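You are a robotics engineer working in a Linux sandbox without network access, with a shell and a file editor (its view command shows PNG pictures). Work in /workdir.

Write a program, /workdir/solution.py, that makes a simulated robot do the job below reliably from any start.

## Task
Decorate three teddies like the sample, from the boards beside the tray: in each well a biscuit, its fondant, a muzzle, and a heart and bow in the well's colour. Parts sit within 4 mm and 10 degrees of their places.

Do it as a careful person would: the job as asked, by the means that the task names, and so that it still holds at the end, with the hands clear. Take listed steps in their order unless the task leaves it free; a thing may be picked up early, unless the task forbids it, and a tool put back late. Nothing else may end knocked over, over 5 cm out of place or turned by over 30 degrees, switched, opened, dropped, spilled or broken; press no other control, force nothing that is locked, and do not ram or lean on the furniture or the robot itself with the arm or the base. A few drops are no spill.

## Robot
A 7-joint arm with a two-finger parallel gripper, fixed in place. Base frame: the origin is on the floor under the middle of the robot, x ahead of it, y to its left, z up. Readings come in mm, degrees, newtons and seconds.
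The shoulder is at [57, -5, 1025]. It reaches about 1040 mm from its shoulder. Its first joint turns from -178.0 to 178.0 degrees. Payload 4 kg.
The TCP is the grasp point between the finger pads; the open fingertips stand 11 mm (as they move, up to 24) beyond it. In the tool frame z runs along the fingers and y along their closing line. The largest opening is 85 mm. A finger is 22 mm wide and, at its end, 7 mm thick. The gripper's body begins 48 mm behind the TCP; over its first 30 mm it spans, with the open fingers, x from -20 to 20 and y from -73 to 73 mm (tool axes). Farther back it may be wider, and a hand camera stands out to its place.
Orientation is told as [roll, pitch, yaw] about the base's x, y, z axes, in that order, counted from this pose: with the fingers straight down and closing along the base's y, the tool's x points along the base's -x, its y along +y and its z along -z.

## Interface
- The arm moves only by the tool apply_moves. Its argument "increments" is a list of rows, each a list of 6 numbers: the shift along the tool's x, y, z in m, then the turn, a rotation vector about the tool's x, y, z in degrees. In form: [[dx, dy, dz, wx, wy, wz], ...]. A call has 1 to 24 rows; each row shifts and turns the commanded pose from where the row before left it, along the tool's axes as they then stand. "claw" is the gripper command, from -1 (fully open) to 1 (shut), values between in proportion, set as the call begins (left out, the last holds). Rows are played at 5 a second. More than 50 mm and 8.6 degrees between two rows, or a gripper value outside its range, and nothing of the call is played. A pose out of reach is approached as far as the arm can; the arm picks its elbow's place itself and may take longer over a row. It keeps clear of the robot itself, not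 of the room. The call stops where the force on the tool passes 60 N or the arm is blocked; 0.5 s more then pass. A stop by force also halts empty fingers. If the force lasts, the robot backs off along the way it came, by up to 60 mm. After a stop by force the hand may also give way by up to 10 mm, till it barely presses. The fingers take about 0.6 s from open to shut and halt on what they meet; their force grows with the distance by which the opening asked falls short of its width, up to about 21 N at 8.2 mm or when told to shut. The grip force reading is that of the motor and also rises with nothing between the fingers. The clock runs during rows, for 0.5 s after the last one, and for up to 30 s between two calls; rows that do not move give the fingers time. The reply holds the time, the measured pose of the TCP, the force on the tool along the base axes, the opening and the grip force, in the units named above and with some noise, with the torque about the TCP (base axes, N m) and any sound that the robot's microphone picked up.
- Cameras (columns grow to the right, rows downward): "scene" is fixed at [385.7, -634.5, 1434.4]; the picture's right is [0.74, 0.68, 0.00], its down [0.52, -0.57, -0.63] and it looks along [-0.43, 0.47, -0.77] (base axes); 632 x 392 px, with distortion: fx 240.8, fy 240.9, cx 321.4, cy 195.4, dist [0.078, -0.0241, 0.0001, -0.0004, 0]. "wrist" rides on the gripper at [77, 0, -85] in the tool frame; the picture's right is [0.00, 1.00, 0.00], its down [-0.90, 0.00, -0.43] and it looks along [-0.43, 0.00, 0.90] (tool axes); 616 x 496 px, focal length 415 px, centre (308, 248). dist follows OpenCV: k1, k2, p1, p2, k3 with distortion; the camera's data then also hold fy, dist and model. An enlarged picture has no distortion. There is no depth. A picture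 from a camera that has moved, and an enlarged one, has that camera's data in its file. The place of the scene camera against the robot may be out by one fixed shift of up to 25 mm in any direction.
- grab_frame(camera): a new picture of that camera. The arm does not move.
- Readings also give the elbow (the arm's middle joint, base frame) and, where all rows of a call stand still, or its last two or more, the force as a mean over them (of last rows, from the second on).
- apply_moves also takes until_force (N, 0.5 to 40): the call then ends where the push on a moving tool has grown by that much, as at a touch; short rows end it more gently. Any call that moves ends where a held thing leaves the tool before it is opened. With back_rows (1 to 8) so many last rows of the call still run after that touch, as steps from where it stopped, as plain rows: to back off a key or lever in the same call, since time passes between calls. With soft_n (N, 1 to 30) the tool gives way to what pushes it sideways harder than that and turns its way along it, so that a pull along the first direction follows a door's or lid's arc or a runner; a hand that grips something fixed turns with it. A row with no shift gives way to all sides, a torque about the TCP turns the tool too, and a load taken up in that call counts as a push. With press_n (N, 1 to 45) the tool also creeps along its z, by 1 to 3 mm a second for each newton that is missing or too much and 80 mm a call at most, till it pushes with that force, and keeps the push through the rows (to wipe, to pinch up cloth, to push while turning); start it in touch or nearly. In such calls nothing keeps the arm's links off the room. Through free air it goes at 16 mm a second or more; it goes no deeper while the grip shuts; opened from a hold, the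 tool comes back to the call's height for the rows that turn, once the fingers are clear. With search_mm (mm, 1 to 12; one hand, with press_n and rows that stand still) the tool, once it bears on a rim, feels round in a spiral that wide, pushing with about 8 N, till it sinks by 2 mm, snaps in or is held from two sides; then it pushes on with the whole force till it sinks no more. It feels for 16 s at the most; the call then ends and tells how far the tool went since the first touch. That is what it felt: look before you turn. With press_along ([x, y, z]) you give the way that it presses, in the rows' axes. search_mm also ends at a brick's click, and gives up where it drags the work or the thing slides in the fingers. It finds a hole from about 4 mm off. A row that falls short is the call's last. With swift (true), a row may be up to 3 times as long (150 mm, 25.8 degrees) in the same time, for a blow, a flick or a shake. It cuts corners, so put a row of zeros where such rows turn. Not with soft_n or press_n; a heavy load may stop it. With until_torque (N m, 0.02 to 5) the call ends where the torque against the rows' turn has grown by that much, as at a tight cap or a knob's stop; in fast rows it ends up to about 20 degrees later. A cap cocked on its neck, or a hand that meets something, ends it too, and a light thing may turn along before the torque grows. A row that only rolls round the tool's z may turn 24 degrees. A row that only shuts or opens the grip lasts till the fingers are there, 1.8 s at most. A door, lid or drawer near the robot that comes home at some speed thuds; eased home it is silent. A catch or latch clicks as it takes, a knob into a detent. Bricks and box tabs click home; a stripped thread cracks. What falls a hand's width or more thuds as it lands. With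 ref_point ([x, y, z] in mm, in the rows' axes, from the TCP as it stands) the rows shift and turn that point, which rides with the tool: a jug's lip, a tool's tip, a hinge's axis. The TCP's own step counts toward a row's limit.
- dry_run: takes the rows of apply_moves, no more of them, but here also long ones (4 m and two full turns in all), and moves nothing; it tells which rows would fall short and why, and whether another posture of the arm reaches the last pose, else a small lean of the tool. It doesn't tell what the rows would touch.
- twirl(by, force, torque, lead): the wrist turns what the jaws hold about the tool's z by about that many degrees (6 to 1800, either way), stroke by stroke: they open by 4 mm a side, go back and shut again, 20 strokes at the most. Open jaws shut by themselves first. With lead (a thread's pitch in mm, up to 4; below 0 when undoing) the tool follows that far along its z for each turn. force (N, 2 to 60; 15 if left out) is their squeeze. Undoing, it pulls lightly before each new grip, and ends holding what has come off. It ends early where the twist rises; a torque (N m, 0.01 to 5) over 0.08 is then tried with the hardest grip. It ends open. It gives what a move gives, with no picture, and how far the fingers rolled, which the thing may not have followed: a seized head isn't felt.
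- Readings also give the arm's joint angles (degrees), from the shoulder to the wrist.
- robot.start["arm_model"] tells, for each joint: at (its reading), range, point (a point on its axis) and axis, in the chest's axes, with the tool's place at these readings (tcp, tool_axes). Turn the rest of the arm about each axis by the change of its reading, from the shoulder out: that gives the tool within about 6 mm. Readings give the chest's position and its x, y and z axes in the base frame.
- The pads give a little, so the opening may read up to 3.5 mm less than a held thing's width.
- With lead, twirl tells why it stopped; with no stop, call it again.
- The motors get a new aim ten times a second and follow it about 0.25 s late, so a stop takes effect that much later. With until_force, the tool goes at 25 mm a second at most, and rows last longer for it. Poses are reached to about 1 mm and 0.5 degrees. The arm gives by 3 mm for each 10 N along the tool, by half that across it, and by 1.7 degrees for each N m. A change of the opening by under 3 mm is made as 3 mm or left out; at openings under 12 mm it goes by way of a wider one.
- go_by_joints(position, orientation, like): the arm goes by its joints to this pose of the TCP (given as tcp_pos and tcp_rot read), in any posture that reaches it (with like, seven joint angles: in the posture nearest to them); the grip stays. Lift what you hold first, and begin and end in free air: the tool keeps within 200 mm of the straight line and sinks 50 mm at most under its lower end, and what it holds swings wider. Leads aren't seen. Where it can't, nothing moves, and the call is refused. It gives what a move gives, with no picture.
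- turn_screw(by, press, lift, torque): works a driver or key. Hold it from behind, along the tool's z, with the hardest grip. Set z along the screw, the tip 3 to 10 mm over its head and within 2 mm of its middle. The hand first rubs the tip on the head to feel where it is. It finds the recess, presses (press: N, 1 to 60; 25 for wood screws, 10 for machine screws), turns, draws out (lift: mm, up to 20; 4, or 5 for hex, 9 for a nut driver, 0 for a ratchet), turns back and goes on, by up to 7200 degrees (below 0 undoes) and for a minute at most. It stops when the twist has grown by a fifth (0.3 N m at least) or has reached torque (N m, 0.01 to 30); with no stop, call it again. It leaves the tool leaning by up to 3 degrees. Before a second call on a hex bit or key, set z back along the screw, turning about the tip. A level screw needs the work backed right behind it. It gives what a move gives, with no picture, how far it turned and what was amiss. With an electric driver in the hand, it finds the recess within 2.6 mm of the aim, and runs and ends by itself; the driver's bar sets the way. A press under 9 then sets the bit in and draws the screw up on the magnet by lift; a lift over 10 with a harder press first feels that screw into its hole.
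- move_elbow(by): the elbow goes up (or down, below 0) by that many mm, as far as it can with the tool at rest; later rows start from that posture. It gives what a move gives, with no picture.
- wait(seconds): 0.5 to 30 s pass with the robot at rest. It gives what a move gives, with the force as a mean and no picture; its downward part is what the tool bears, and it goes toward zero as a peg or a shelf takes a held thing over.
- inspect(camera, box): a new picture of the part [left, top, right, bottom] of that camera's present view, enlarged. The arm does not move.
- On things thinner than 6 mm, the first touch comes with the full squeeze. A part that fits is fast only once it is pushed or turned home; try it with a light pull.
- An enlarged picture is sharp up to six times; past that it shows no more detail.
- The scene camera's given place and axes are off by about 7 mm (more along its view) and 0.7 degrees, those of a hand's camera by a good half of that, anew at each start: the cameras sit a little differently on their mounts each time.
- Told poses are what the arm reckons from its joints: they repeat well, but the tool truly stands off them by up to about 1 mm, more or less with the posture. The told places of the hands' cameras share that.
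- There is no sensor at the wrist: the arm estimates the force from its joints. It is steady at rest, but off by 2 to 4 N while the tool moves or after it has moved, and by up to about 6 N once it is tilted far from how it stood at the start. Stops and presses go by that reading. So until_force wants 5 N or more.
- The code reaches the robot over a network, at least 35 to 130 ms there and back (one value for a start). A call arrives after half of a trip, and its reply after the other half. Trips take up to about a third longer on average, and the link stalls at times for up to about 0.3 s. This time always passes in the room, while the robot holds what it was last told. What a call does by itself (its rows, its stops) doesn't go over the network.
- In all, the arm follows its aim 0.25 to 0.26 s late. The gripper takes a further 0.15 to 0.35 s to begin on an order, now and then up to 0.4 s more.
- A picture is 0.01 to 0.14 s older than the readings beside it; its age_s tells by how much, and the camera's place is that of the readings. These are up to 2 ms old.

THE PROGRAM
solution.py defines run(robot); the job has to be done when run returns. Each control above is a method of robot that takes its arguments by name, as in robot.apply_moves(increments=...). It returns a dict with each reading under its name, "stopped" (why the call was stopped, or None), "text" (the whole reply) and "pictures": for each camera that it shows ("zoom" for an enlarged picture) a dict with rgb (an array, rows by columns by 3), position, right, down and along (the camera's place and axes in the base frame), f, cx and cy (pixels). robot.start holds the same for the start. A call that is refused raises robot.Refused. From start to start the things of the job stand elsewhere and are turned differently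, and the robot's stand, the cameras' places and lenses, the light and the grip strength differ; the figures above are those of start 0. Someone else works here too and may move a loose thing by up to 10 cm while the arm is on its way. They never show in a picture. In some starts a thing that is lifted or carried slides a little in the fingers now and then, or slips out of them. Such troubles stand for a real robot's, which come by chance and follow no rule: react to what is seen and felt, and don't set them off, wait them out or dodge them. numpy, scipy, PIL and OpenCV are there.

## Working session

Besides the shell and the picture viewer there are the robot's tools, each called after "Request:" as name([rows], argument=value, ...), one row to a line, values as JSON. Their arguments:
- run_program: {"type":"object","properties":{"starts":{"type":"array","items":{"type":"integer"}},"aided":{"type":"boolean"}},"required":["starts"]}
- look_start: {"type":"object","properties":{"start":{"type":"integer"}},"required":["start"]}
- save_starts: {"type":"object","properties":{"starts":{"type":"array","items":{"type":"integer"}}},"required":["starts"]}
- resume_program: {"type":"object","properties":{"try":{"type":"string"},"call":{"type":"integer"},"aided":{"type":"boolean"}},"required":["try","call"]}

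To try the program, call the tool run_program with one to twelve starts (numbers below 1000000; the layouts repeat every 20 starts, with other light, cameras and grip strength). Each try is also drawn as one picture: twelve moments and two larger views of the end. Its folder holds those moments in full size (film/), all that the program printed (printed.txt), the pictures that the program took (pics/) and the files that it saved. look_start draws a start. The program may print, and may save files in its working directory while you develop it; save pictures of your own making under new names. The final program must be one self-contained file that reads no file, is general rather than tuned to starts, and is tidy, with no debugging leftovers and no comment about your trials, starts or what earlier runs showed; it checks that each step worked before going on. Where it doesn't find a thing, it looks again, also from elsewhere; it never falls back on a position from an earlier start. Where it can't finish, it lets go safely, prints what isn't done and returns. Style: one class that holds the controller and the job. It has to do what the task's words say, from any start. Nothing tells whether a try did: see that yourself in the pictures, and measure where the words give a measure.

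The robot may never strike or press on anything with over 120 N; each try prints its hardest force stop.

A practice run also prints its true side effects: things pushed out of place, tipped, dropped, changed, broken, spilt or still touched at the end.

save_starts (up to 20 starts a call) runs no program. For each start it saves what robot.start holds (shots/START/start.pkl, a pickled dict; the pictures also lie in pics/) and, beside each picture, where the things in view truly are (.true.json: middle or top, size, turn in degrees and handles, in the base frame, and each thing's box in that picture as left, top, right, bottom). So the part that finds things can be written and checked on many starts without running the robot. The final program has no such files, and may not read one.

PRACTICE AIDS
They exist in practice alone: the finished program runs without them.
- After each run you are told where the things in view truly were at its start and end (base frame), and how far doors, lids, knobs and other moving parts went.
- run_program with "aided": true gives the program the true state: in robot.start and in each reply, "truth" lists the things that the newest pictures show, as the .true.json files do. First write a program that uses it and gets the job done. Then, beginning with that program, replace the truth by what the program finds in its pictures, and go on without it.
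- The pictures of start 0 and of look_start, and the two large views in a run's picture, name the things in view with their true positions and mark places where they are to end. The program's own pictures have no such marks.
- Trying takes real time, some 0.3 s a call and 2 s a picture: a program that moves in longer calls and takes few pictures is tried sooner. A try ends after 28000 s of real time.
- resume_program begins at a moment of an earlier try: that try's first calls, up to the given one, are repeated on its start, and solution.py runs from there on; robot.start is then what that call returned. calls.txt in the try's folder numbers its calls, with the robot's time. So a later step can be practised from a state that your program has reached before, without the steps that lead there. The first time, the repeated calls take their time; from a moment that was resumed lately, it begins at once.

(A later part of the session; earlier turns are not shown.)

Request:
run_program(starts=[310,311,312,313,314,315,316,317,318,319])

```text
start 310: the program ran to its end; ended at 504 s after 392 calls; force stops 0; side effects: none; picture: runs/046_start310/film.png
truly, at the start (base frame, mm): teddy tray middle [446.0, 383.0, 754.0], turned -43.0 degrees; bare teddy biscuit middle [191.0, 646.0, 765.0], turned -42.0 degrees; fondant teddy cover middle [601.0, 219.0, 764.0], turned -40.0 degrees; tummy heart middle [656.0, 65.0, 764.0], turned -40.0 degrees; sugar bow middle [545.0, 119.0, 765.0], turned -40.0 degrees; bare teddy biscuit middle [252.0, 591.0, 765.0], turned -42.0 degrees; fondant teddy cover middle [663.0, 166.0, 764.0], turned -40.0 degrees; tummy heart middle [534.0, 168.0, 764.0], turned -40.0 degrees; sugar bow middle [606.0, 68.0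, 765.0], turned -40.0 degrees; bare teddy biscuit middle [313.0, 536.0, 765.0], turned -42.0 degrees; fondant teddy cover middle [726.0, 113.0, 764.0], turned -40.0 degrees; tummy heart middle [595.0, 116.0, 764.0], turned -40.0 degrees; sugar bow middle [667.0, 16.0, 764.0], turned -40.0 degrees; drying board middle [630.0, 126.0, 756.0], turned -40.0 degrees
truly, at the end (base frame, mm): teddy tray middle [446.0, 383.0, 754.0], turned -43.0 degrees; bare teddy biscuit middle [386.0, 445.0, 758.0], turned -44.0 degrees; fondant teddy cover middle [386.0, 445.0, 763.0], turned -44.0 degrees; sugar muzzle middle [390.0, 450.0, 767.0], turned -44.0 degrees; tummy heart middle [375.0, 434.0, 767.0], turned -46.0 degrees; sugar bow middle [401.0, 461.0, 767.0], turned -43.0 degrees; bare teddy biscuit middle [449.0, 386.0, 758.0], turned -43.0 degrees; fondant teddy cover middle [449.0, 386.0, 763.0], turned -43.0 degrees; sugar muzzle middle [452.0, 390.0, 767.0], turned -43.0 degrees; tummy heart middle [438.0, 374.0, 767.0], turned -46.0 degrees; sugar bow middle [464.0, 402.0, 767.0], turned -43.0 degrees; bare teddy biscuit middle [511.0, 327.0, 758.0], turned -43.0 degrees; fondant teddy cover middle [511.0, 327.0, 763.0], turned -43.0 degrees; sugar muzzle middle [516.0, 331.0, 767.0], turned -44.0 degrees; tummy heart middle [500.0, 314.0, 767.0], turned -46.0 degrees; sugar bow middle [527.0, 343.0, 767.0], turned -43.0 degrees
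truly, parts that move: kitchen scale tare button slides from 0 (shut) to 2 (open) mm: -0 at the start, -0 to -0 on the way, -0 at the end; pink gift box lid turns from 0 (shut) to 125 (open) degrees: -0 at the start, -0 to -0 on the way, -0 at the end
All three teddies are decorated.

start 311: the program ran to its end; ended at 521 s after 380 calls; force stops 0; side effects: none; picture: runs/046_start311/film.png
truly, at the start (base frame, mm): teddy tray middle [445.0, 336.0, 754.0], turned -46.0 degrees; bare teddy biscuit middle [161.0, 600.0, 765.0], turned -43.0 degrees; fondant teddy cover middle [573.0, 188.0, 764.0], turned -44.0 degrees; sugar muzzle middle [155.0, 474.0, 764.0], turned -43.0 degrees; tummy heart middle [618.0, 30.0, 764.0], turned -44.0 degrees; sugar bow middle [511.0, 92.0, 765.0], turned -44.0 degrees; bare teddy biscuit middle [221.0, 545.0, 765.0], turned -43.0 degrees; fondant teddy cover middle [632.0, 131.0, 764.0], turned -44.0 degrees; sugar muzzle middle [189.0, 443.0, 764.0], turned -43.0 degrees; tummy heart middle [503.0, 141.0, 764.0], turned -44.0 degrees; sugar bow middle [569.0, 37.0, 765.0], turned -44.0 degrees; bare teddy biscuit middle [281.0, 490.0, 765.0], turned -43.0 degrees; fondant teddy cover middle [691.0, 74.0, 764.0], turned -44.0 degrees; sugar muzzle middle [222.0, 413.0, 764.0], turned -43.0 degrees; tummy heart middle [561.0, 86.0, 764.0], turned -44.0 degrees; sugar bow middle [626.0, -19.0, 764.0], turned -44.0 degrees
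truly, at the end (base frame, mm): teddy tray middle [394.0, 309.0, 754.0], turned -43.0 degrees; bare teddy biscuit middle [333.0, 371.0, 758.0], turned -43.0 degrees; fondant teddy cover middle [332.0, 371.0, 763.0], turned -43.0 degrees; sugar muzzle middle [336.0, 375.0, 767.0], turned -43.0 degrees; tummy heart middle [322.0, 359.0, 767.0], turned -43.0 degrees; sugar bow middle [348.0, 387.0, 767.0], turned -42.0 degrees; bare teddy biscuit middle [396.0, 313.0, 758.0], turned -43.0 degrees; fondant teddy cover middle [396.0, 313.0, 763.0], turned -43.0 degrees; sugar muzzle middle [400.0, 317.0, 767.0], turned -43.0 degrees; tummy heart middle [386.0, 301.0, 767.0], turned -44.0 degrees; sugar bow middle [411.0, 330.0, 767.0], turned -42.0 degrees; bare teddy biscuit middle [459.0, 255.0, 758.0], turned -43.0 degrees; fondant teddy cover middle [460.0, 254.0, 763.0], turned -42.0 degrees; sugar muzzle middle [464.0, 257.0, 767.0], turned -43.0 degrees; tummy heart middle [449.0, 242.0, 767.0], turned -44.0 degrees; sugar bow middle [476.0, 271.0, 767.0], turned -41.0 degrees
All three teddies are decorated.

start 312: the program ran to its end; ended at 484 s after 374 calls; force stops 0; side effects: none; picture: runs/046_start312/film.png
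truly, at the start (base frame, mm): teddy tray middle [447.0, 411.0, 754.0], turned -44.0 degrees; bare teddy biscuit middle [211.0, 691.0, 765.0], turned -43.0 degrees; fondant teddy cover middle [652.0, 258.0, 764.0], turned -48.0 degrees; sugar muzzle middle [205.0, 564.0, 764.0], turned -43.0 degrees; tummy heart middle [687.0, 98.0, 764.0], turned -48.0 degrees; sugar bow middle [584.0, 166.0, 765.0], turned -48.0 degrees; bare teddy biscuit middle [271.0, 635.0, 765.0], turned -43.0 degrees; fondant teddy cover middle [707.0, 197.0, 764.0], turned -48.0 degrees; sugar muzzle middle [238.0, 533.0, 764.0], turned -43.0 degrees; tummy heart middle [579.0, 216.0, 764.0], turned -48.0 degrees; sugar bow middle [638.0, 107.0, 765.0], turned -48.0 degrees; bare teddy biscuit middle [331.0, 579.0, 765.0], turned -43.0 degrees; fondant teddy cover middle [763.0, 136.0, 764.0], turned -48.0 degrees; sugar muzzle middle [271.0, 503.0, 764.0], turned -43.0 degrees; tummy heart middle [633.0, 157.0, 764.0], turned -48.0 degrees; sugar bow middle [692.0, 48.0, 764.0], turned -48.0 degrees
truly, at the end (base frame, mm): teddy tray middle [447.0, 411.0, 754.0], turned -44.0 degrees; bare teddy biscuit middle [388.0, 473.0, 758.0], turned -44.0 degrees; fondant teddy cover middle [387.0, 475.0, 763.0], turned -45.0 degrees; sugar muzzle middle [392.0, 479.0, 767.0], turned -44.0 degrees; tummy heart middle [376.0, 462.0, 767.0], turned -45.0 degrees; sugar bow middle [404.0, 489.0, 767.0], turned -44.0 degrees; bare teddy biscuit middle [450.0, 414.0, 758.0], turned -44.0 degrees; fondant teddy cover middle [448.0, 415.0, 763.0], turned -46.0 degrees; sugar muzzle middle [453.0, 418.0, 767.0], turned -45.0 degrees; tummy heart middle [437.0, 404.0, 767.0], turned -46.0 degrees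; sugar bow middle [467.0, 429.0, 767.0], turned -45.0 degrees; bare teddy biscuit middle [511.0, 354.0, 758.0], turned -44.0 degrees; fondant teddy cover middle [512.0, 354.0, 763.0], turned -44.0 degrees; sugar muzzle middle [516.0, 359.0, 767.0], turned -44.0 degrees; tummy heart middle [500.0, 342.0, 767.0], turned -45.0 degrees; sugar bow middle [527.0, 370.0, 767.0], turned -44.0 degrees
All three teddies are decorated.

start 313: the program ran to its end; ended at 505 s after 366 calls; force stops 0; side effects: none; picture: runs/046_start313/film.png
truly, at the start (base frame, mm): teddy tray middle [479.0, 391.0, 754.0], turned -39.0 degrees; bare teddy biscuit middle [235.0, 669.0, 765.0], turned -48.0 degrees; fondant teddy cover middle [641.0, 269.0, 764.0], turned -45.0 degrees; sugar muzzle middle [217.0, 543.0, 764.0], turned -48.0 degrees; tummy heart middle [683.0, 111.0, 764.0], turned -45.0 degrees; sugar bow middle [577.0, 174.0, 765.0], turned -45.0 degrees; bare teddy biscuit middle [289.0, 607.0, 765.0], turned -48.0 degrees; fondant teddy cover middle [699.0, 211.0, 764.0], turned -45.0 degrees; sugar muzzle middle [247.0, 509.0, 764.0], turned -48.0 degrees; tummy heart middle [570.0, 224.0, 764.0], turned -45.0 degrees; sugar bow middle [634.0, 118.0, 765.0], turned -45.0 degrees; bare teddy biscuit middle [344.0, 546.0, 765.0], turned -48.0 degrees; fondant teddy cover middle [757.0, 153.0, 764.0], turned -45.0 degrees; sugar muzzle middle [277.0, 476.0, 764.0], turned -48.0 degrees; tummy heart middle [626.0, 167.0, 764.0], turned -45.0 degrees; sugar bow middle [690.0, 61.0, 764.0], turned -45.0 degrees
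truly, at the end (base frame, mm): teddy tray middle [479.0, 391.0, 754.0], turned -39.0 degrees; bare teddy biscuit middle [415.0, 448.0, 758.0], turned -39.0 degrees; fondant teddy cover middle [415.0, 448.0, 763.0], turned -39.0 degrees; sugar muzzle middle [418.0, 453.0, 767.0], turned -39.0 degrees; tummy heart middle [405.0, 437.0, 767.0], turned -41.0 degrees; sugar bow middle [429.0, 465.0, 767.0], turned -39.0 degrees; bare teddy biscuit middle [482.0, 394.0, 758.0], turned -38.0 degrees; fondant teddy cover middle [482.0, 394.0, 763.0], turned -39.0 degrees; sugar muzzle middle [486.0, 399.0, 767.0], turned -38.0 degrees; tummy heart middle [473.0, 383.0, 767.0], turned -41.0 degrees; sugar bow middle [496.0, 411.0, 767.0], turned -38.0 degrees; bare teddy biscuit middle [549.0, 340.0, 758.0], turned -39.0 degrees; fondant teddy cover middle [549.0, 340.0, 763.0], turned -39.0 degrees; sugar muzzle middle [553.0, 345.0, 767.0], turned -39.0 degrees; tummy heart middle [538.0, 328.0, 767.0], turned -41.0 degrees; sugar bow middle [563.0, 358.0, 767.0], turned -38.0 degrees
All three teddies are decorated.

start 314: the program ran to its end; ended at 521 s after 400 calls; force stops 0; side effects: none; picture: runs/046_start314/film.png
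truly, at the start (base frame, mm): teddy tray middle [469.0, 395.0, 754.0], turned -62.0 degrees; bare teddy biscuit middle [212.0, 701.0, 765.0], turned -51.0 degrees; fondant teddy cover middle [640.0, 250.0, 764.0], turned -41.0 degrees; sugar muzzle middle [189.0, 576.0, 764.0], turned -51.0 degrees; tummy heart middle [694.0, 95.0, 764.0], turned -41.0 degrees; sugar bow middle [584.0, 151.0, 765.0], turned -41.0 degrees; bare teddy biscuit middle [264.0, 637.0, 765.0], turned -51.0 degrees; fondant teddy cover middle [702.0, 197.0, 764.0], turned -41.0 degrees; sugar muzzle middle [218.0, 541.0, 764.0], turned -51.0 degrees; tummy heart middle [573.0, 200.0, 764.0], turned -41.0 degrees; sugar bow middle [644.0, 99.0, 765.0], turned -41.0 degrees; bare teddy biscuit middle [316.0, 574.0, 765.0], turned -51.0 degrees; fondant teddy cover middle [764.0, 143.0, 764.0], turned -41.0 degrees; sugar muzzle middle [247.0, 506.0, 764.0], turned -51.0 degrees; tummy heart middle [634.0, 147.0, 764.0], turned -41.0 degrees; sugar bow middle [705.0, 47.0, 764.0], turned -41.0 degrees
truly, at the end (base frame, mm): teddy tray middle [469.0, 395.0, 754.0], turned -62.0 degrees; bare teddy biscuit middle [432.0, 472.0, 758.0], turned -61.0 degrees; fondant teddy cover middle [431.0, 472.0, 763.0], turned -62.0 degrees; sugar muzzle middle [437.0, 475.0, 767.0], turned -62.0 degrees; tummy heart middle [417.0, 465.0, 767.0], turned -63.0 degrees; sugar bow middle [451.0, 483.0, 767.0], turned -61.0 degrees; bare teddy biscuit middle [472.0, 398.0, 758.0], turned -62.0 degrees; fondant teddy cover middle [472.0, 397.0, 763.0], turned -62.0 degrees; sugar muzzle middle [477.0, 401.0, 767.0], turned -62.0 degrees; tummy heart middle [459.0, 389.0, 767.0], turned -64.0 degrees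; sugar bow middle [492.0, 408.0, 767.0], turned -61.0 degrees; bare teddy biscuit middle [513.0, 322.0, 758.0], turned -62.0 degrees; fondant teddy cover middle [513.0, 322.0, 763.0], turned -62.0 degrees; sugar muzzle middle [519.0, 324.0, 767.0], turned -62.0 degrees; tummy heart middle [499.0, 313.0, 767.0], turned -64.0 degrees; sugar bow middle [532.0, 332.0, 767.0], turned -62.0 degrees
truly, parts that move: pink gift box lid turns from 0 (shut) to 125 (open) degrees: -0 at the start, -0 to -0 on the way, -0 at the end; kitchen scale tare button slides from 0 (shut) to 2 (open) mm: -0 at the start, -0 to -0 on the way, -0 at the end
All three teddies are decorated.

start 315: the program ran to its end; ended at 542 s after 421 calls; force stops 0; side effects: none; picture: runs/046_start315/film.png
truly, at the start (base frame, mm): teddy tray middle [430.0, 360.0, 754.0], turned -45.0 degrees; bare teddy biscuit middle [195.0, 644.0, 765.0], turned -45.0 degrees; fondant teddy cover middle [616.0, 216.0, 764.0], turned -45.0 degrees; sugar muzzle middle [184.0, 517.0, 764.0], turned -45.0 degrees; tummy heart middle [658.0, 58.0, 764.0], turned -45.0 degrees; sugar bow middle [552.0, 121.0, 765.0], turned -45.0 degrees; bare teddy biscuit middle [253.0, 586.0, 765.0], turned -45.0 degrees; fondant teddy cover middle [674.0, 158.0, 764.0], turned -45.0 degrees; sugar muzzle middle [216.0, 485.0, 764.0], turned -45.0 degrees; tummy heart middle [545.0, 171.0, 764.0], turned -45.0 degrees; sugar bow middle [609.0, 65.0, 765.0], turned -45.0 degrees; bare teddy biscuit middle [311.0, 528.0, 765.0], turned -45.0 degrees; fondant teddy cover middle [732.0, 100.0, 764.0], turned -45.0 degrees; sugar muzzle middle [248.0, 453.0, 764.0], turned -45.0 degrees;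 tummy heart middle [602.0, 114.0, 764.0], turned -45.0 degrees; sugar bow middle [666.0, 8.0, 764.0], turned -45.0 degrees
truly, at the end (base frame, mm): teddy tray middle [430.0, 360.0, 754.0], turned -45.0 degrees; bare teddy biscuit middle [372.0, 424.0, 758.0], turned -45.0 degrees; fondant teddy cover middle [371.0, 424.0, 763.0], turned -45.0 degrees; sugar muzzle middle [376.0, 428.0, 767.0], turned -46.0 degrees; tummy heart middle [360.0, 413.0, 767.0], turned -46.0 degrees; sugar bow middle [387.0, 440.0, 767.0], turned -45.0 degrees; bare teddy biscuit middle [433.0, 363.0, 758.0], turned -45.0 degrees; fondant teddy cover middle [432.0, 364.0, 763.0], turned -45.0 degrees; sugar muzzle middle [437.0, 368.0, 767.0], turned -46.0 degrees; tummy heart middle [422.0, 352.0, 767.0], turned -47.0 degrees; sugar bow middle [448.0, 379.0, 767.0], turned -45.0 degrees; bare teddy biscuit middle [493.0, 302.0, 758.0], turned -46.0 degrees; fondant teddy cover middle [492.0, 302.0, 763.0], turned -46.0 degrees; sugar muzzle middle [497.0, 306.0, 767.0], turned -46.0 degrees; tummy heart middle [481.0, 290.0, 767.0], turned -45.0 degrees; sugar bow middle [509.0, 316.0, 767.0], turned -46.0 degrees
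All three teddies are decorated.

start 316: the program ran to its end; ended at 496 s after 359 calls; force stops 0; side effects: none; picture: runs/046_start316/film.png
truly, at the start (base frame, mm): teddy tray middle [459.0, 406.0, 754.0], turned -49.0 degrees; bare teddy biscuit middle [203.0, 694.0, 765.0], turned -40.0 degrees; fondant teddy cover middle [651.0, 275.0, 764.0], turned -48.0 degrees; sugar muzzle middle [203.0, 567.0, 764.0], turned -40.0 degrees; tummy heart middle [685.0, 114.0, 764.0], turned -48.0 degrees; sugar bow middle [583.0, 183.0, 765.0], turned -48.0 degrees; bare teddy biscuit middle [266.0, 641.0, 765.0], turned -40.0 degrees; fondant teddy cover middle [706.0, 214.0, 764.0], turned -48.0 degrees; sugar muzzle middle [237.0, 538.0, 764.0], turned -40.0 degrees; tummy heart middle [578.0, 233.0, 764.0], turned -48.0 degrees; sugar bow middle [636.0, 124.0, 765.0], turned -48.0 degrees; bare teddy biscuit middle [328.0, 588.0, 765.0], turned -40.0 degrees; fondant teddy cover middle [761.0, 153.0, 764.0], turned -48.0 degrees; sugar muzzle middle [272.0, 509.0, 764.0], turned -40.0 degrees; tummy heart middle [632.0, 174.0, 764.0], turned -48.0 degrees; sugar bow middle [690.0, 65.0, 764.0], turned -48.0 degrees
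truly, at the end (base frame, mm): teddy tray middle [459.0, 406.0, 754.0], turned -49.0 degrees; bare teddy biscuit middle [405.0, 474.0, 758.0], turned -49.0 degrees; fondant teddy cover middle [405.0, 475.0, 763.0], turned -49.0 degrees; sugar muzzle middle [411.0, 478.0, 767.0], turned -49.0 degrees; tummy heart middle [393.0, 464.0, 767.0], turned -50.0 degrees; sugar bow middle [423.0, 489.0, 767.0], turned -49.0 degrees; bare teddy biscuit middle [462.0, 409.0, 758.0], turned -50.0 degrees; fondant teddy cover middle [462.0, 410.0, 763.0], turned -50.0 degrees; sugar muzzle middle [467.0, 412.0, 767.0], turned -49.0 degrees; tummy heart middle [450.0, 399.0, 767.0], turned -52.0 degrees; sugar bow middle [479.0, 424.0, 767.0], turned -49.0 degrees; bare teddy biscuit middle [519.0, 345.0, 758.0], turned -50.0 degrees; fondant teddy cover middle [518.0, 345.0, 763.0], turned -49.0 degrees; sugar muzzle middle [523.0, 349.0, 767.0], turned -49.0 degrees; tummy heart middle [506.0, 334.0, 767.0], turned -51.0 degrees; sugar bow middle [536.0, 358.0, 767.0], turned -49.0 degrees
truly, parts that move: pink gift box lid turns from 0 (shut) to 125 (open) degrees: -0 at the start, -0 to -0 on the way, -0 at the end; kitchen scale tare button slides from 0 (shut) to 2 (open) mm: -0 at the start, -0 to -0 on the way, -0 at the end
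All three teddies are decorated.

start 317: the program ran to its end; ended at 519 s after 389 calls; force stops 0; side effects: none; picture: runs/046_start317/film.png
truly, at the start (base frame, mm): teddy tray middle [480.0, 474.0, 754.0], turned -48.0 degrees; bare teddy biscuit middle [229.0, 755.0, 765.0], turned -48.0 degrees; fondant teddy cover middle [649.0, 315.0, 764.0], turned -38.0 degrees; tummy heart middle [711.0, 163.0, 764.0], turned -38.0 degrees; sugar bow middle [598.0, 213.0, 765.0], turned -38.0 degrees; bare teddy biscuit middle [284.0, 694.0, 765.0], turned -48.0 degrees; fondant teddy cover middle [714.0, 264.0, 764.0], turned -38.0 degrees; tummy heart middle [584.0, 261.0, 764.0], turned -38.0 degrees; sugar bow middle [661.0, 164.0, 765.0], turned -38.0 degrees; bare teddy biscuit middle [339.0, 634.0, 765.0], turned -48.0 degrees; fondant teddy cover middle [778.0, 214.0, 764.0], turned -38.0 degrees; tummy heart middle [647.0, 212.0, 764.0], turned -38.0 degrees; sugar bow middle [724.0, 114.0, 764.0], turned -38.0 degrees; drying board middle [682.0, 223.0, 756.0], turned -38.0 degrees; rolling pin middle [678.0, 522.0, 763.0], turned 170.0 degrees
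truly, at the end (base frame, mm): teddy tray middle [480.0, 474.0, 754.0], turned -48.0 degrees; bare teddy biscuit middle [426.0, 542.0, 758.0], turned -48.0 degrees; fondant teddy cover middle [427.0, 541.0, 763.0], turned -48.0 degrees; sugar muzzle middle [431.0, 545.0, 767.0], turned -48.0 degrees; tummy heart middle [414.0, 531.0, 767.0], turned -50.0 degrees; sugar bow middle [443.0, 556.0, 767.0], turned -49.0 degrees; bare teddy biscuit middle [484.0, 478.0, 758.0], turned -48.0 degrees; fondant teddy cover middle [485.0, 477.0, 763.0], turned -49.0 degrees; sugar muzzle middle [488.0, 482.0, 767.0], turned -48.0 degrees; tummy heart middle [472.0, 467.0, 767.0], turned -50.0 degrees; sugar bow middle [501.0, 492.0, 767.0], turned -49.0 degrees; bare teddy biscuit middle [540.0, 413.0, 758.0], turned -49.0 degrees; fondant teddy cover middle [541.0, 414.0, 763.0], turned -48.0 degrees; sugar muzzle middle [546.0, 418.0, 767.0], turned -35.0 degrees; tummy heart middle [528.0, 403.0, 767.0], turned -50.0 degrees; sugar bow middle [558.0, 429.0, 767.0], turned -48.0 degrees
truly, parts that move: kitchen scale tare button slides from 0 (shut) to 2 (open) mm: -0 at the start, -0 to -0 on the way, -0 at the end
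All three teddies are decorated.

start 318: the program ran to its end; ended at 500 s after 363 calls; force stops 0; side effects: none; picture: runs/046_start318/film.png
truly, at the start (base frame, mm): teddy tray middle [497.0, 394.0, 754.0], turned -48.0 degrees; bare teddy biscuit middle [181.0, 692.0, 765.0], turned -34.0 degrees; fondant teddy cover middle [676.0, 243.0, 764.0], turned -55.0 degrees; sugar bow middle [598.0, 160.0, 765.0], turned -55.0 degrees; bare teddy biscuit middle [249.0, 646.0, 765.0], turned -34.0 degrees; fondant teddy cover middle [724.0, 176.0, 764.0], turned -55.0 degrees; tummy heart middle [599.0, 210.0, 764.0], turned -55.0 degrees; sugar bow middle [644.0, 95.0, 765.0], turned -55.0 degrees; bare teddy biscuit middle [317.0, 600.0, 765.0], turned -34.0 degrees; fondant teddy cover middle [771.0, 110.0, 764.0], turned -55.0 degrees; tummy heart middle [645.0, 145.0, 764.0], turned -55.0 degrees; drying board middle [681.0, 146.0, 756.0], turned -55.0 degrees; rolling pin middle [678.0, 452.0, 763.0], turned 170.0 degrees
truly, at the end (base frame, mm): teddy tray middle [497.0, 394.0, 754.0], turned -48.0 degrees; bare teddy biscuit middle [442.0, 462.0, 758.0], turned -48.0 degrees; fondant teddy cover middle [443.0, 462.0, 763.0], turned -48.0 degrees; sugar muzzle middle [447.0, 466.0, 767.0], turned -48.0 degrees; tummy heart middle [431.0, 451.0, 767.0], turned -50.0 degrees; sugar bow middle [460.0, 476.0, 767.0], turned -48.0 degrees; bare teddy biscuit middle [501.0, 397.0, 758.0], turned -49.0 degrees; fondant teddy cover middle [500.0, 397.0, 763.0], turned -49.0 degrees; sugar muzzle middle [506.0, 401.0, 767.0], turned -48.0 degrees; tummy heart middle [488.0, 386.0, 767.0], turned -51.0 degrees; sugar bow middle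 [518.0, 412.0, 767.0], turned -49.0 degrees; bare teddy biscuit middle [558.0, 332.0, 758.0], turned -49.0 degrees; fondant teddy cover middle [557.0, 333.0, 763.0], turned -49.0 degrees; sugar muzzle middle [562.0, 337.0, 767.0], turned -48.0 degrees; tummy heart middle [545.0, 322.0, 767.0], turned -52.0 degrees; sugar bow middle [575.0, 348.0, 767.0], turned -48.0 degrees
truly, parts that move: pink gift box lid turns from 0 (shut) to 125 (open) degrees: -0 at the start, -0 to -0 on the way, -0 at the end; kitchen scale tare button slides from 0 (shut) to 2 (open) mm: -0 at the start, -0 to -0 on the way, -0 at the end
All three teddies are decorated.

start 319: the program ran to its end; ended at 500 s after 381 calls; force stops 0; side effects: none; picture: runs/046_start319/film.png
truly, at the start (base frame, mm): teddy tray middle [473.0, 365.0, 754.0], turned -41.0 degrees; bare teddy biscuit middle [189.0, 629.0, 765.0], turned -39.0 degrees; fondant teddy cover middle [667.0, 170.0, 764.0], turned -50.0 degrees; tummy heart middle [696.0, 9.0, 764.0], turned -50.0 degrees; sugar bow middle [596.0, 81.0, 765.0], turned -50.0 degrees; bare teddy biscuit middle [252.0, 577.0, 765.0], turned -39.0 degrees; fondant teddy cover middle [720.0, 108.0, 764.0], turned -50.0 degrees; tummy heart middle [593.0, 131.0, 764.0], turned -50.0 degrees; sugar bow middle [648.0, 20.0, 765.0], turned -50.0 degrees; bare teddy biscuit middle [316.0, 525.0, 765.0], turned -39.0 degrees; fondant teddy cover middle [773.0, 46.0, 764.0], turned -50.0 degrees; tummy heart middle [645.0, 70.0, 764.0], turned -50.0 degrees; sugar bow middle [700.0, -41.0, 764.0], turned -50.0 degrees; rolling pin middle [678.0, 381.0, 763.0], turned 170.0 degrees; drying board middle [680.0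, 74.0, 756.0], turned -50.0 degrees; fondant heart middle [692.0, 534.0, 759.0]
truly, at the end (base frame, mm): teddy tray middle [473.0, 365.0, 754.0], turned -41.0 degrees; bare teddy biscuit middle [411.0, 426.0, 758.0], turned -42.0 degrees; fondant teddy cover middle [412.0, 426.0, 763.0], turned -42.0 degrees; sugar muzzle middle [416.0, 430.0, 767.0], turned -42.0 degrees; tummy heart middle [401.0, 413.0, 767.0], turned -45.0 degrees; sugar bow middle [427.0, 442.0, 767.0], turned -41.0 degrees; bare teddy biscuit middle [476.0, 368.0, 758.0], turned -42.0 degrees; fondant teddy cover middle [477.0, 368.0, 763.0], turned -42.0 degrees; sugar muzzle middle [480.0, 373.0, 767.0], turned -42.0 degrees; tummy heart middle [466.0, 357.0, 767.0], turned -45.0 degrees; sugar bow middle [491.0, 384.0, 767.0], turned -41.0 degrees; bare teddy biscuit middle [539.0, 312.0, 758.0], turned -42.0 degrees; fondant teddy cover middle [540.0, 312.0, 763.0], turned -42.0 degrees; sugar muzzle middle [544.0, 317.0, 767.0], turned -42.0 degrees; tummy heart middle [529.0, 299.0, 767.0], turned -45.0 degrees; sugar bow middle [555.0, 328.0, 767.0], turned -41.0 degrees
truly, parts that move: pink gift box lid turns from 0 (shut) to 125 (open) degrees: -0 at the start, -0 to -0 on the way, -0 at the end; kitchen scale tare button slides from 0 (shut) to 2 (open) mm: -0 at the start, -0 to -0 on the way, -0 at the end
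All three teddies are decorated.
```

```bash
cd /workdir && cat solution.py | sed -n 520,900p
```

```text
        self._grip(grip.tight)
        self.slipped = False

    def _choose_grip(self, part, pose, place, failed):
        """The grip and the tool's pose that reach down the part's sides best, clear of all that
        is known to stand round it and its place, within the arm's reach and with little lean."""
        here, there = self._relief(part, pose), self._relief(part, place)
        if self._is_on_peg(pose):
            self.pegs = [peg for peg in self.pegs if gap(peg.pose, pose) > 10]
            self.pegs.append(SimpleNamespace(pose=pose, part=part, bare=True))
            here[:] = 0
        choices = []
        for (index, grip), turn, lean in itertools.product(
                enumerate(part.grips), (-90, 90), range(-36, 37, 3)):
            tool = grip_pose(pose, grip, turn, lean)
            tool = raised(tool, overlap(part, pose, grip, tool) - part.height - part.depth)
            tool = raised(tool, max(0, self._rise_needed(here, tool, grip) + TIP_CLEARANCE))
            end = place @ np.linalg.inv(pose) @ tool
            twist = max(abs(self._twist(tool)), abs(self._twist(end)))
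            cost = (0.6 * bool(index) + 0.02 * index + 1.5 * failed.count(index)
                    + 0.03 * abs(lean) + 0.001 * twist + 0.2 * max(0, twist - 140)
                    + 0.1 * max(0, self._rise_needed(there, end, grip))
                    + self._overreach(raised(tool, 30)) - min(overlap(part, pose, grip, tool), 4))
            choices.append((cost, index, tool))
        return min(choices, key=lambda choice: choice[0])[1:]

    def _put(self, seen, place, grip, hold):
        """Carries the held part to the place that a function tells, and lets it go there.
        Tells whether it arrived."""
        part = seen.part
        for _ in range(3):
            tool = place() @ np.linalg.inv(hold)
            self._move(self._at_carry_height(tool, part, grip, hold), step=25, careful=True)
            if not self._holding():
                return False
            view = self._look()
            held = apply(view.tool @ hold, part.points + 2 * part.normals)
            if self._track_tray(self._masked(view, held)) < 10:
                break
        tool = place() @ np.linalg.inv(self._seen_hold(view, seen, hold) if part.flat else hold)
        rise = self._rise_needed(self._relief(part, place()), tool, grip)
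        self._set_down(raised(tool, max(0.5, rise + 1)), grip)
        return True

    def _set_down(self, tool, grip):
        self._move(raised(tool, 6), step=10, careful=True)
        if self._holding():
            self._lower(tool)
        self._grip(grip.wide)
        self._move(raised(self.aim, 25), step=15)

    def _seen_hold(self, view, seen, hold):
        """The part's pose in the hand as a view shows it.  A part that has sunk in the fingers
        looks shifted towards the camera, so such a shift is put down to both."""
        play = 25 / seen.part.radius
        for reaches in ((4, 2, 1.5), (8, 4, 2, 1.5)):
            fit = self._fit([view], seen.part, seen.colour, view.tool @ hold, FLAT, reaches)
            if fit.match > 0.6:
                change = change_between(view.tool @ hold, fit.pose)
                change[5] -= np.clip(change[5], -play, play)
                shown = hold @ nudge(change)
                sunk = np.clip(0.6 * (shown[0, 3] - hold[0, 3]), 0, 1.2)
                return frame((-sunk, 0, 1.4 * sunk)) @ shown
        return hold

    def _free_spot(self):
        """Bare table midway between the boards: before the tray, or behind it if there is no
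        room in front."""
        pegs = [peg.pose[:3, 3] for peg in self.pegs if peg.part.large] or [self.tray[:3, 3]]
        x, y, _ = apply(np.linalg.inv(self.tray), np.mean(pegs, axis=0))
        return self.tray @ frame((x, -90 if y < 60 else 90, TABLE_HEIGHT), 90)

    def _turn_over(self, part, leans):
        """Tips the decoration on the free spot by a quarter turn for each lean.  It is held by
        the corners of the fingers, so that it is let go with hardly any fall."""
        grip, spot = part.grips[0], self._free_spot()
        relief = self._relief(part, spot)
        corner = frame((-TURN_CONTACT[0], 0, TURN_CONTACT[1] - tip_length(grip.width)))

        def hand(lean, clearance):
            tool = spot @ grip.frame @ frame(yaw=-90, pitch=lean) @ DOWN @ corner
            return raised(tool, self._rise_needed(relief, tool, grip) + clearance)

        for lean in leans:
            self._move(raised(hand(TURN_GRIP_LEAN, 0), 45), opening=grip.wide)
            if not self._reach_down(hand(TURN_GRIP_LEAN, 0.4), grip,
                                    hand(TURN_GRIP_LEAN, 20), hand(TURN_GRIP_LEAN, 7)):
                self._move(raised(self.aim, 30), step=15)
                return
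            self._close_on(grip)
            self._move(raised(self.aim, 14), step=10)
            self._move(hand(lean, 14), careful=True)
            arrived = self._holding()
            self._set_down(hand(lean, 0.8), grip)
            if not arrived:
                return

    def _at_carry_height(self, tool, part, grip, hold):
        points = np.vstack([apply(hold, part.points), *footprints(grip.width, grip.width)])
        return raised(tool, self.tray[2, 3] + CARRY_HEIGHT - apply(tool, points)[:, 2].min())

    def _holding(self):
        return not self.slipped and self.reading['width'] - self.opening > 1.0

    def _is_on_tray(self, pose):
        return (abs(change_between(self.tray, pose)[:2]) < np.divide(SLAB, 2)).all()

    def _is_astray(self, part, pose):
        """Whether a teddy lies on the tray but in no well, where it is likely to lean."""
        in_well = any(gap(pose, self._place(well, part)) < 8 for well in range(len(WELLS)))
        return part.large and self._is_on_tray(pose) and not in_well

    def _is_on_peg(self, pose):
        return abs(pose[2, 3] - self.tray[2, 3] - PEG_HEIGHT) < 0.01 and not self._is_on_tray(pose)

    def _relief(self, part, pose):
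        """A map of the heights of all that is known to stand on the table, in the tray's frame.
        Its ground is the table if the part lies that low, and else a board."""
        biscuit = PARTS['biscuit']
        rim = biscuit.points + 4 * biscuit.normals
        solids = [(0, self.tray, rectangle(SLAB))]
        solids += [(RIM_HEIGHT, self._place(well, biscuit), rim) for well in range(len(WELLS))]
        solids += [(PARTS[name].level + PARTS[name].height, self.tray @ done, PARTS[name].points)
                   for (_, name), done in self.done.items()]
        solids += [(PEG_HEIGHT, peg.pose, rectangle(LARGE_PEG if peg.part.large else SMALL_PEG))
                   for peg in self.pegs]
        solids += [(PEG_HEIGHT + peg.part.height, peg.pose, peg.part.points)
                   for peg in self.pegs if not peg.bare and gap(peg.pose, pose) > part.radius]
        for name in ('biscuit', 'fondant'):
            row = [peg.pose for peg in self.pegs if peg.part.name == name]
            if len(row) == len(WELLS):
                solids.append((0, np.mean(row, axis=0), rectangle(BOARD) - (0, ROW_OFFSET, 0)))
        lowest = apply(pose, part.points)[:, 2].min() - self.tray[2, 3]
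        ground = TABLE_HEIGHT if lowest < TABLE_HEIGHT / 2 else 0
        relief = np.full((2 * MAP_REACH,) * 2, ground, np.float32)
        for height, where, shape in sorted(solids, key=lambda solid: solid[0]):
            cells = apply(np.linalg.inv(self.tray) @ where, shape)[:, :2] + MAP_REACH
            cv2.fillPoly(relief, [np.round(cells).astype(np.int32)], height)
        return cv2.dilate(relief, np.ones((3, 3)))

    def _depths(self, relief, points):
        """How far each of a grid of points lies below the relief."""
        points = apply(np.linalg.inv(self.tray), points)
        return sample(relief, points[..., :2] + MAP_REACH + 0.5) - points[..., 2]

    def _rise_needed(self, relief, tool, grip):
        """How much higher the tool has to be for the fingertips to clear the relief."""
        return self._depths(relief, apply(tool, footprints(grip.width, grip.wide))).max()

    # ------------------------------------------------------------------ finding the tray

    def _find_tray(self):
        """Sweeps the hand camera round the robot until it shows the tray."""
        height = self.aim[2, 3]
        for bearing in (35, 10, 60, -15, 85, -40, -65):
            self._swing(frame(yaw=bearing) @ frame((560, 0, height), 180, CAMERA_LEAN) @ DOWN)
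            if self._spot_tray(self._look()):
                return
        raise RuntimeError('the tray is nowhere to be seen')

    def _calibrate(self):
        """Finds the camera's true mount from views of the tray, and the tray's height by touch."""
        def stand(x, turn, height):
            return self.tray @ frame((x, 0, height), turn - 90) @ DOWN

        for least_match in (0.9, 0.9, 0.75):
            self.eye = np.eye(4)
            self._look_for_tray()
            views = [self._look(stand(*place), FULL_OPEN) for place in (
                (0, -90, 90), (0, 90, 90), (0, 0, 90), (-PITCH, 0, 60), (PITCH, 0, 60))]
            fit = self._fit_tray(views, self.tray, MOUNT, (16, 12, 8, 5, 3, 2))
            if fit.match < least_match:
                continue
            self.tray = fit.pose
            floor = self._touch(self.tray @ frame((0, -8, 0), -90) @ DOWN)
            if floor is None:
                continue
            self.eye = np.linalg.inv(views[2].mount) @ raised(views[2].mount @ self.eye,
                                                              floor - self.tray[2, 3])
            self.tray[2, 3] = floor
            fit = self._fit_tray(views, self.tray, MOUNT, (3, 2, 1.5))
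            self.tray = fit.pose
            if fit.match > 0.75 and self._track_tray(self._look(stand(0, 0, 90), FULL_OPEN)) < 2:
                strips = apply(self.tray, [[(x * PITCH / 2, y, 0) for y in range(-40, 41, 4)]
                                           for x in (-1, 1)])
                pixels = [sample(view.colour, self._project(view, strips)) for view in views[:3]]
                self.white = np.median(np.reshape(pixels, (-1, 3)), axis=0)
                return
        raise RuntimeError('the camera cannot be calibrated on the tray')

    def _touch(self, spot):
        """The height of the surface near a spot, felt with the fingertips."""
        self._move(raised(spot, 70), opening=10)
        self._move(raised(spot, tip_length(10) + 18), step=15)
        self._lower(raised(spot, tip_length(10) - 20), step=1)
        touch = self.reading
        self._move(raised(spot, 90), step=20)
        return touch['tcp_pos'][2] - tip_length(touch['width']) if touch['stopped'] else None

    def _look_for_tray(self, level=None):
        """Finds the tray again from above, near where it last was."""
        last = self.tray
        for x, y in ((0, -25), (0, -110), (0, 60), (-110, -25), (110, -25)):
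            if self._spot_tray(self._look_down(apply(last, (x, y, 0))), level):
                return
        raise RuntimeError('the tray is lost')

    def _track_tray(self, view):
        """Updates the tray's pose from a close view.  Gives how far it has moved."""
        last = self.tray
        fit = self._fit_tray([view], last, TRAY, (3, 1.5))
        if fit.match > 0.7 and fit.edges > ENOUGH_EDGES:
            self.tray = fit.pose
        elif fit.match <= 0.7 and fit.edges > 15 and not self._spot_tray(view, last[2, 3]):
            self._look_for_tray(last[2, 3])
            return np.inf
        return gap(last, self.tray) + abs(wrap(yaw_of(last) - yaw_of(self.tray)))

    def _spot_tray(self, view, level=None):
        """Searches a view for the row of panels, at any height unless one is given."""
        top = view.mount[2, 3]
        levels = top - np.geomspace(180, 640, 10) if level is None else [level]
        tray = self._match_tray(view, levels, range(0, 360, 12), 6)
        if level is None:
            levels = top - (top - tray[2, 3]) * np.linspace(0.9, 1.1, 7)
        tray = self._match_tray(view, levels, yaw_of(tray) + np.arange(-8, 9, 2), 3)
        fit = self._fit_tray([view], tray, TRAY + (2,) * (level is None), (6, 3, 2, 1.5))
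        found = fit.match > 0.7 and fit.edges > ENOUGH_EDGES
        if found:
            self.tray = fit.pose
        return found

    def _match_tray(self, view, levels, yaws, step):
        x, y = np.meshgrid(np.arange(-132, 133, step), np.arange(-48, 49, step))
        pattern, mask = np.zeros(x.shape + (2,), np.float32), np.ones(x.shape, np.float32)
        for well, colour in enumerate(WELLS):
            across = abs(x - (well - 1) * PITCH)
            pattern[(across < PANEL[0] / 2) & (abs(y) < PANEL[1] / 2)] = COLOURS[colour]
            mask[(across < 24) & (abs(y - WELL_OFFSET) < 32)] = 0
        matches = []
        for level, yaw in itertools.product(levels, yaws):
            distance = (level - view.mount[2, 3]) / view.mount[2, 2]
            plane = frame(apply(view.mount, (0, 0, distance)), yaw)
            points, colours, clear = self._top_view(view, plane, 0.8 * distance + 100, step)
            faint = 1e-3 * np.sin(points[..., :2])
            tint = np.where(clear[..., None], colours[..., :2], faint).astype(np.float32)
            score = np.nan_to_num(cv2.matchTemplate(tint, pattern, cv2.TM_CCOEFF_NORMED, mask=mask))
            corner = np.unravel_index(score.argmax(), score.shape)
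            middle = points[corner[0] + x.shape[0] // 2, corner[1] + x.shape[1] // 2]
            matches.append((score[corner], frame(middle, yaw)))
        return max(matches, key=lambda match: match[0])[1]

    def _fit_tray(self, views, tray, free, reaches):
        """Fits the panels' edges.  The state is the tray's x, y, z and yaw, the mount's error
        and the edges' bias.  Gives the pose, the number of edge points in view and the share
        of them that agree."""
        points, normals, tints = panel_edges()
        state = np.r_[tray[:3, 3], yaw_of(tray), change_between(np.eye(4), self.eye), 0]
        free = list(free) + [10]
        prior = np.r_[np.zeros(4), np.full(3, 0.02), np.full(3, 0.3), 2]

        def placed(values):
            state[free] = values
            pose = frame(state[:3], state[3])
            return apply(pose, points + state[10] * normals), normals @ pose[:3, :3].T

        def misses(values):
            edge, eye = placed(values), nudge(state[4:10])
            return np.concatenate([self._misses(view, *edge, pixels, eye)[clear & sharp]
                                   for view, (pixels, clear, sharp) in zip(views, edges)]
                                  + [prior * state])

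        for reach in reaches:
            edges = [self._edges(view, *placed(state[free]), reach,
                                 lambda colours: (colours[..., :2] * tints[:, None]).sum(-1))
                     for view in views]
            fit = least_squares(misses, state[free], loss='cauchy', f_scale=reach / 3)
            state[free] = fit.x
            self.eye = nudge(state[4:10])
        visible = sum(clear.sum() for _, clear, _ in edges)
        agree = (abs(fit.fun[:-len(state)]) < 0.8).sum()
        return SimpleNamespace(pose=frame(state[:3], state[3]), edges=visible,
                               match=agree / max(visible, 1))

    # ------------------------------------------------------------------ finding the parts

    def _survey(self):
        """Notes the parts on the boards, and looks further until the sample is read."""
        for station in OVER_BOARDS:
            self._scan(apply(self.tray, (*station, 0)))
        for known in self.stock.values():
            known[:] = itertools.filterfalse(self._is_on_tray, known)
        self.pegs = [SimpleNamespace(pose=pose, part=PARTS[name], bare=False)
                     for (name, _), known in self.stock.items() for pose in known]
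        for station in STATIONS[::-1] * 2:
            if any(self._read_sample(heart) for heart in self.stock.pop(('heart', 'yellow'))):
                return
            self._scan(apply(self.tray, (*station, 0)))
        raise RuntimeError('the sample cannot be read')

    def _read_sample(self, heart):
        """Measures where the teddy with this yellow heart wears its decorations."""
        fondant = PARTS['fondant']
        stands = self._stands(PARTS['heart'], heart @ frame((0, 15, 0)))
        views = [self._look(stand, FULL_OPEN) for stand in stands]
        body = self._locate(views, fondant, fondant.colour, heart, 30)
        if body is None:
            return False
        top = frame(body.pose[:3, 3] + (0, 0, fondant.height), yaw_of(body.pose))
        for part in DECORATIONS:
            colour = part.colour or 'yellow'
            worn = self._locate(views, part, colour, top, 30)
            if worn is None:
                return False
            level = frame((*worn.pose[:2, 3], top[2, 3]), yaw_of(worn.pose))
            pose = self._fit(views[:1], part, colour, level, FLAT).pose
            self.layout[part.name] = np.linalg.inv(top) @ turned_like(part, pose, yaw_of(top))
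        return True

    def _scan(self, point, wanted=None):
        """Looks down on a point and notes the loose parts round it: all that lie flat, or the
        wanted ones however they lie."""
        view = self._look_down(point, FULL_OPEN)
        around = frame((point[0], point[1], self.tray[2, 3] + PEG_HEIGHT))
        everything = [(part, colour) for part in PARTS.values()
                      for colour in ([part.colour] if part.colour else WELLS)]
        for part, colour in wanted or everything + [(PARTS['heart'], 'yellow')]:
            known = self.stock.setdefault((part.name, colour), [])
            poses = self._spot(view, part, colour, around, 230)
            if wanted and not part.large:
                poses += self._spot(view, ON_EDGE[part.name], colour, around, 130)
            for pose in poses:
                if (self._is_loose(view, part, colour, pose)
                        and all(gap(pose, other) > 8 for other in known)):
                    known.append(turned_like(part, pose, yaw_of(self.tray)))

    def _is_loose(self, view, part, colour, pose):
        """False for what belongs to the sample on its yellow card or to a finished place."""
        _, colours, _ = self._top_view(view, pose, 30, 2)
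        if colour != 'yellow' and likeness(colours, 'yellow').mean() > 0.12:
            return False
        return all(gap(pose, self._place(well, part)) > 7
                   for well, name in self.done if name == part.name)

    def _find(self, part, colour, last_seen):
        """Measures the nearest loose part of a kind, searching ever wider when none is known."""
        wanted = [(part, colour)]
        if last_seen is not None:
            self._scan(last_seen[:3, 3], wanted)
        origin = self.tray if last_seen is None else last_seen
        for count, station in enumerate((None,) + STATIONS):
            if count == 1:
                self._look_for_tray(self.tray[2, 3])
            if station:
                self._scan(apply(self.tray, (*station, 0)), wanted)
            known = self.stock.setdefault((part.name, colour), [])
            known.sort(key=lambda pose: gap(pose, origin))
            while known:
                seen = self._measure(part, colour, known.pop(0), 110)
                if seen is not None:
                    known[:] = [pose for pose in known if gap(pose, seen.pose) > part.radius]
                    return seen
        return None

    def _measure(self, part, colour, guess, radius):
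        """How the part nearest to a guess lies, from two close views, or None."""
        opening = part.grips[0].width + 20
        for _ in range(4):
            above = self._look(self._stands(part, guess)[0], opening)
            last = self.tray
            if self._is_on_tray(guess) and self._track_tray(above) > 10:
                guess = self.tray @ np.linalg.inv(last) @ guess
                continue
            poses = [pose for pose in self._spot_near(above, part, colour, guess, radius)
                     if self._is_loose(above, part, colour, pose)]
            if not part.large and all(gap(pose, guess) > 15 for pose in poses):
                standing = self._standing(above, ON_EDGE[part.name], colour, guess)
                if standing is not None:
                    return standing
            if not poses:
                return None
```

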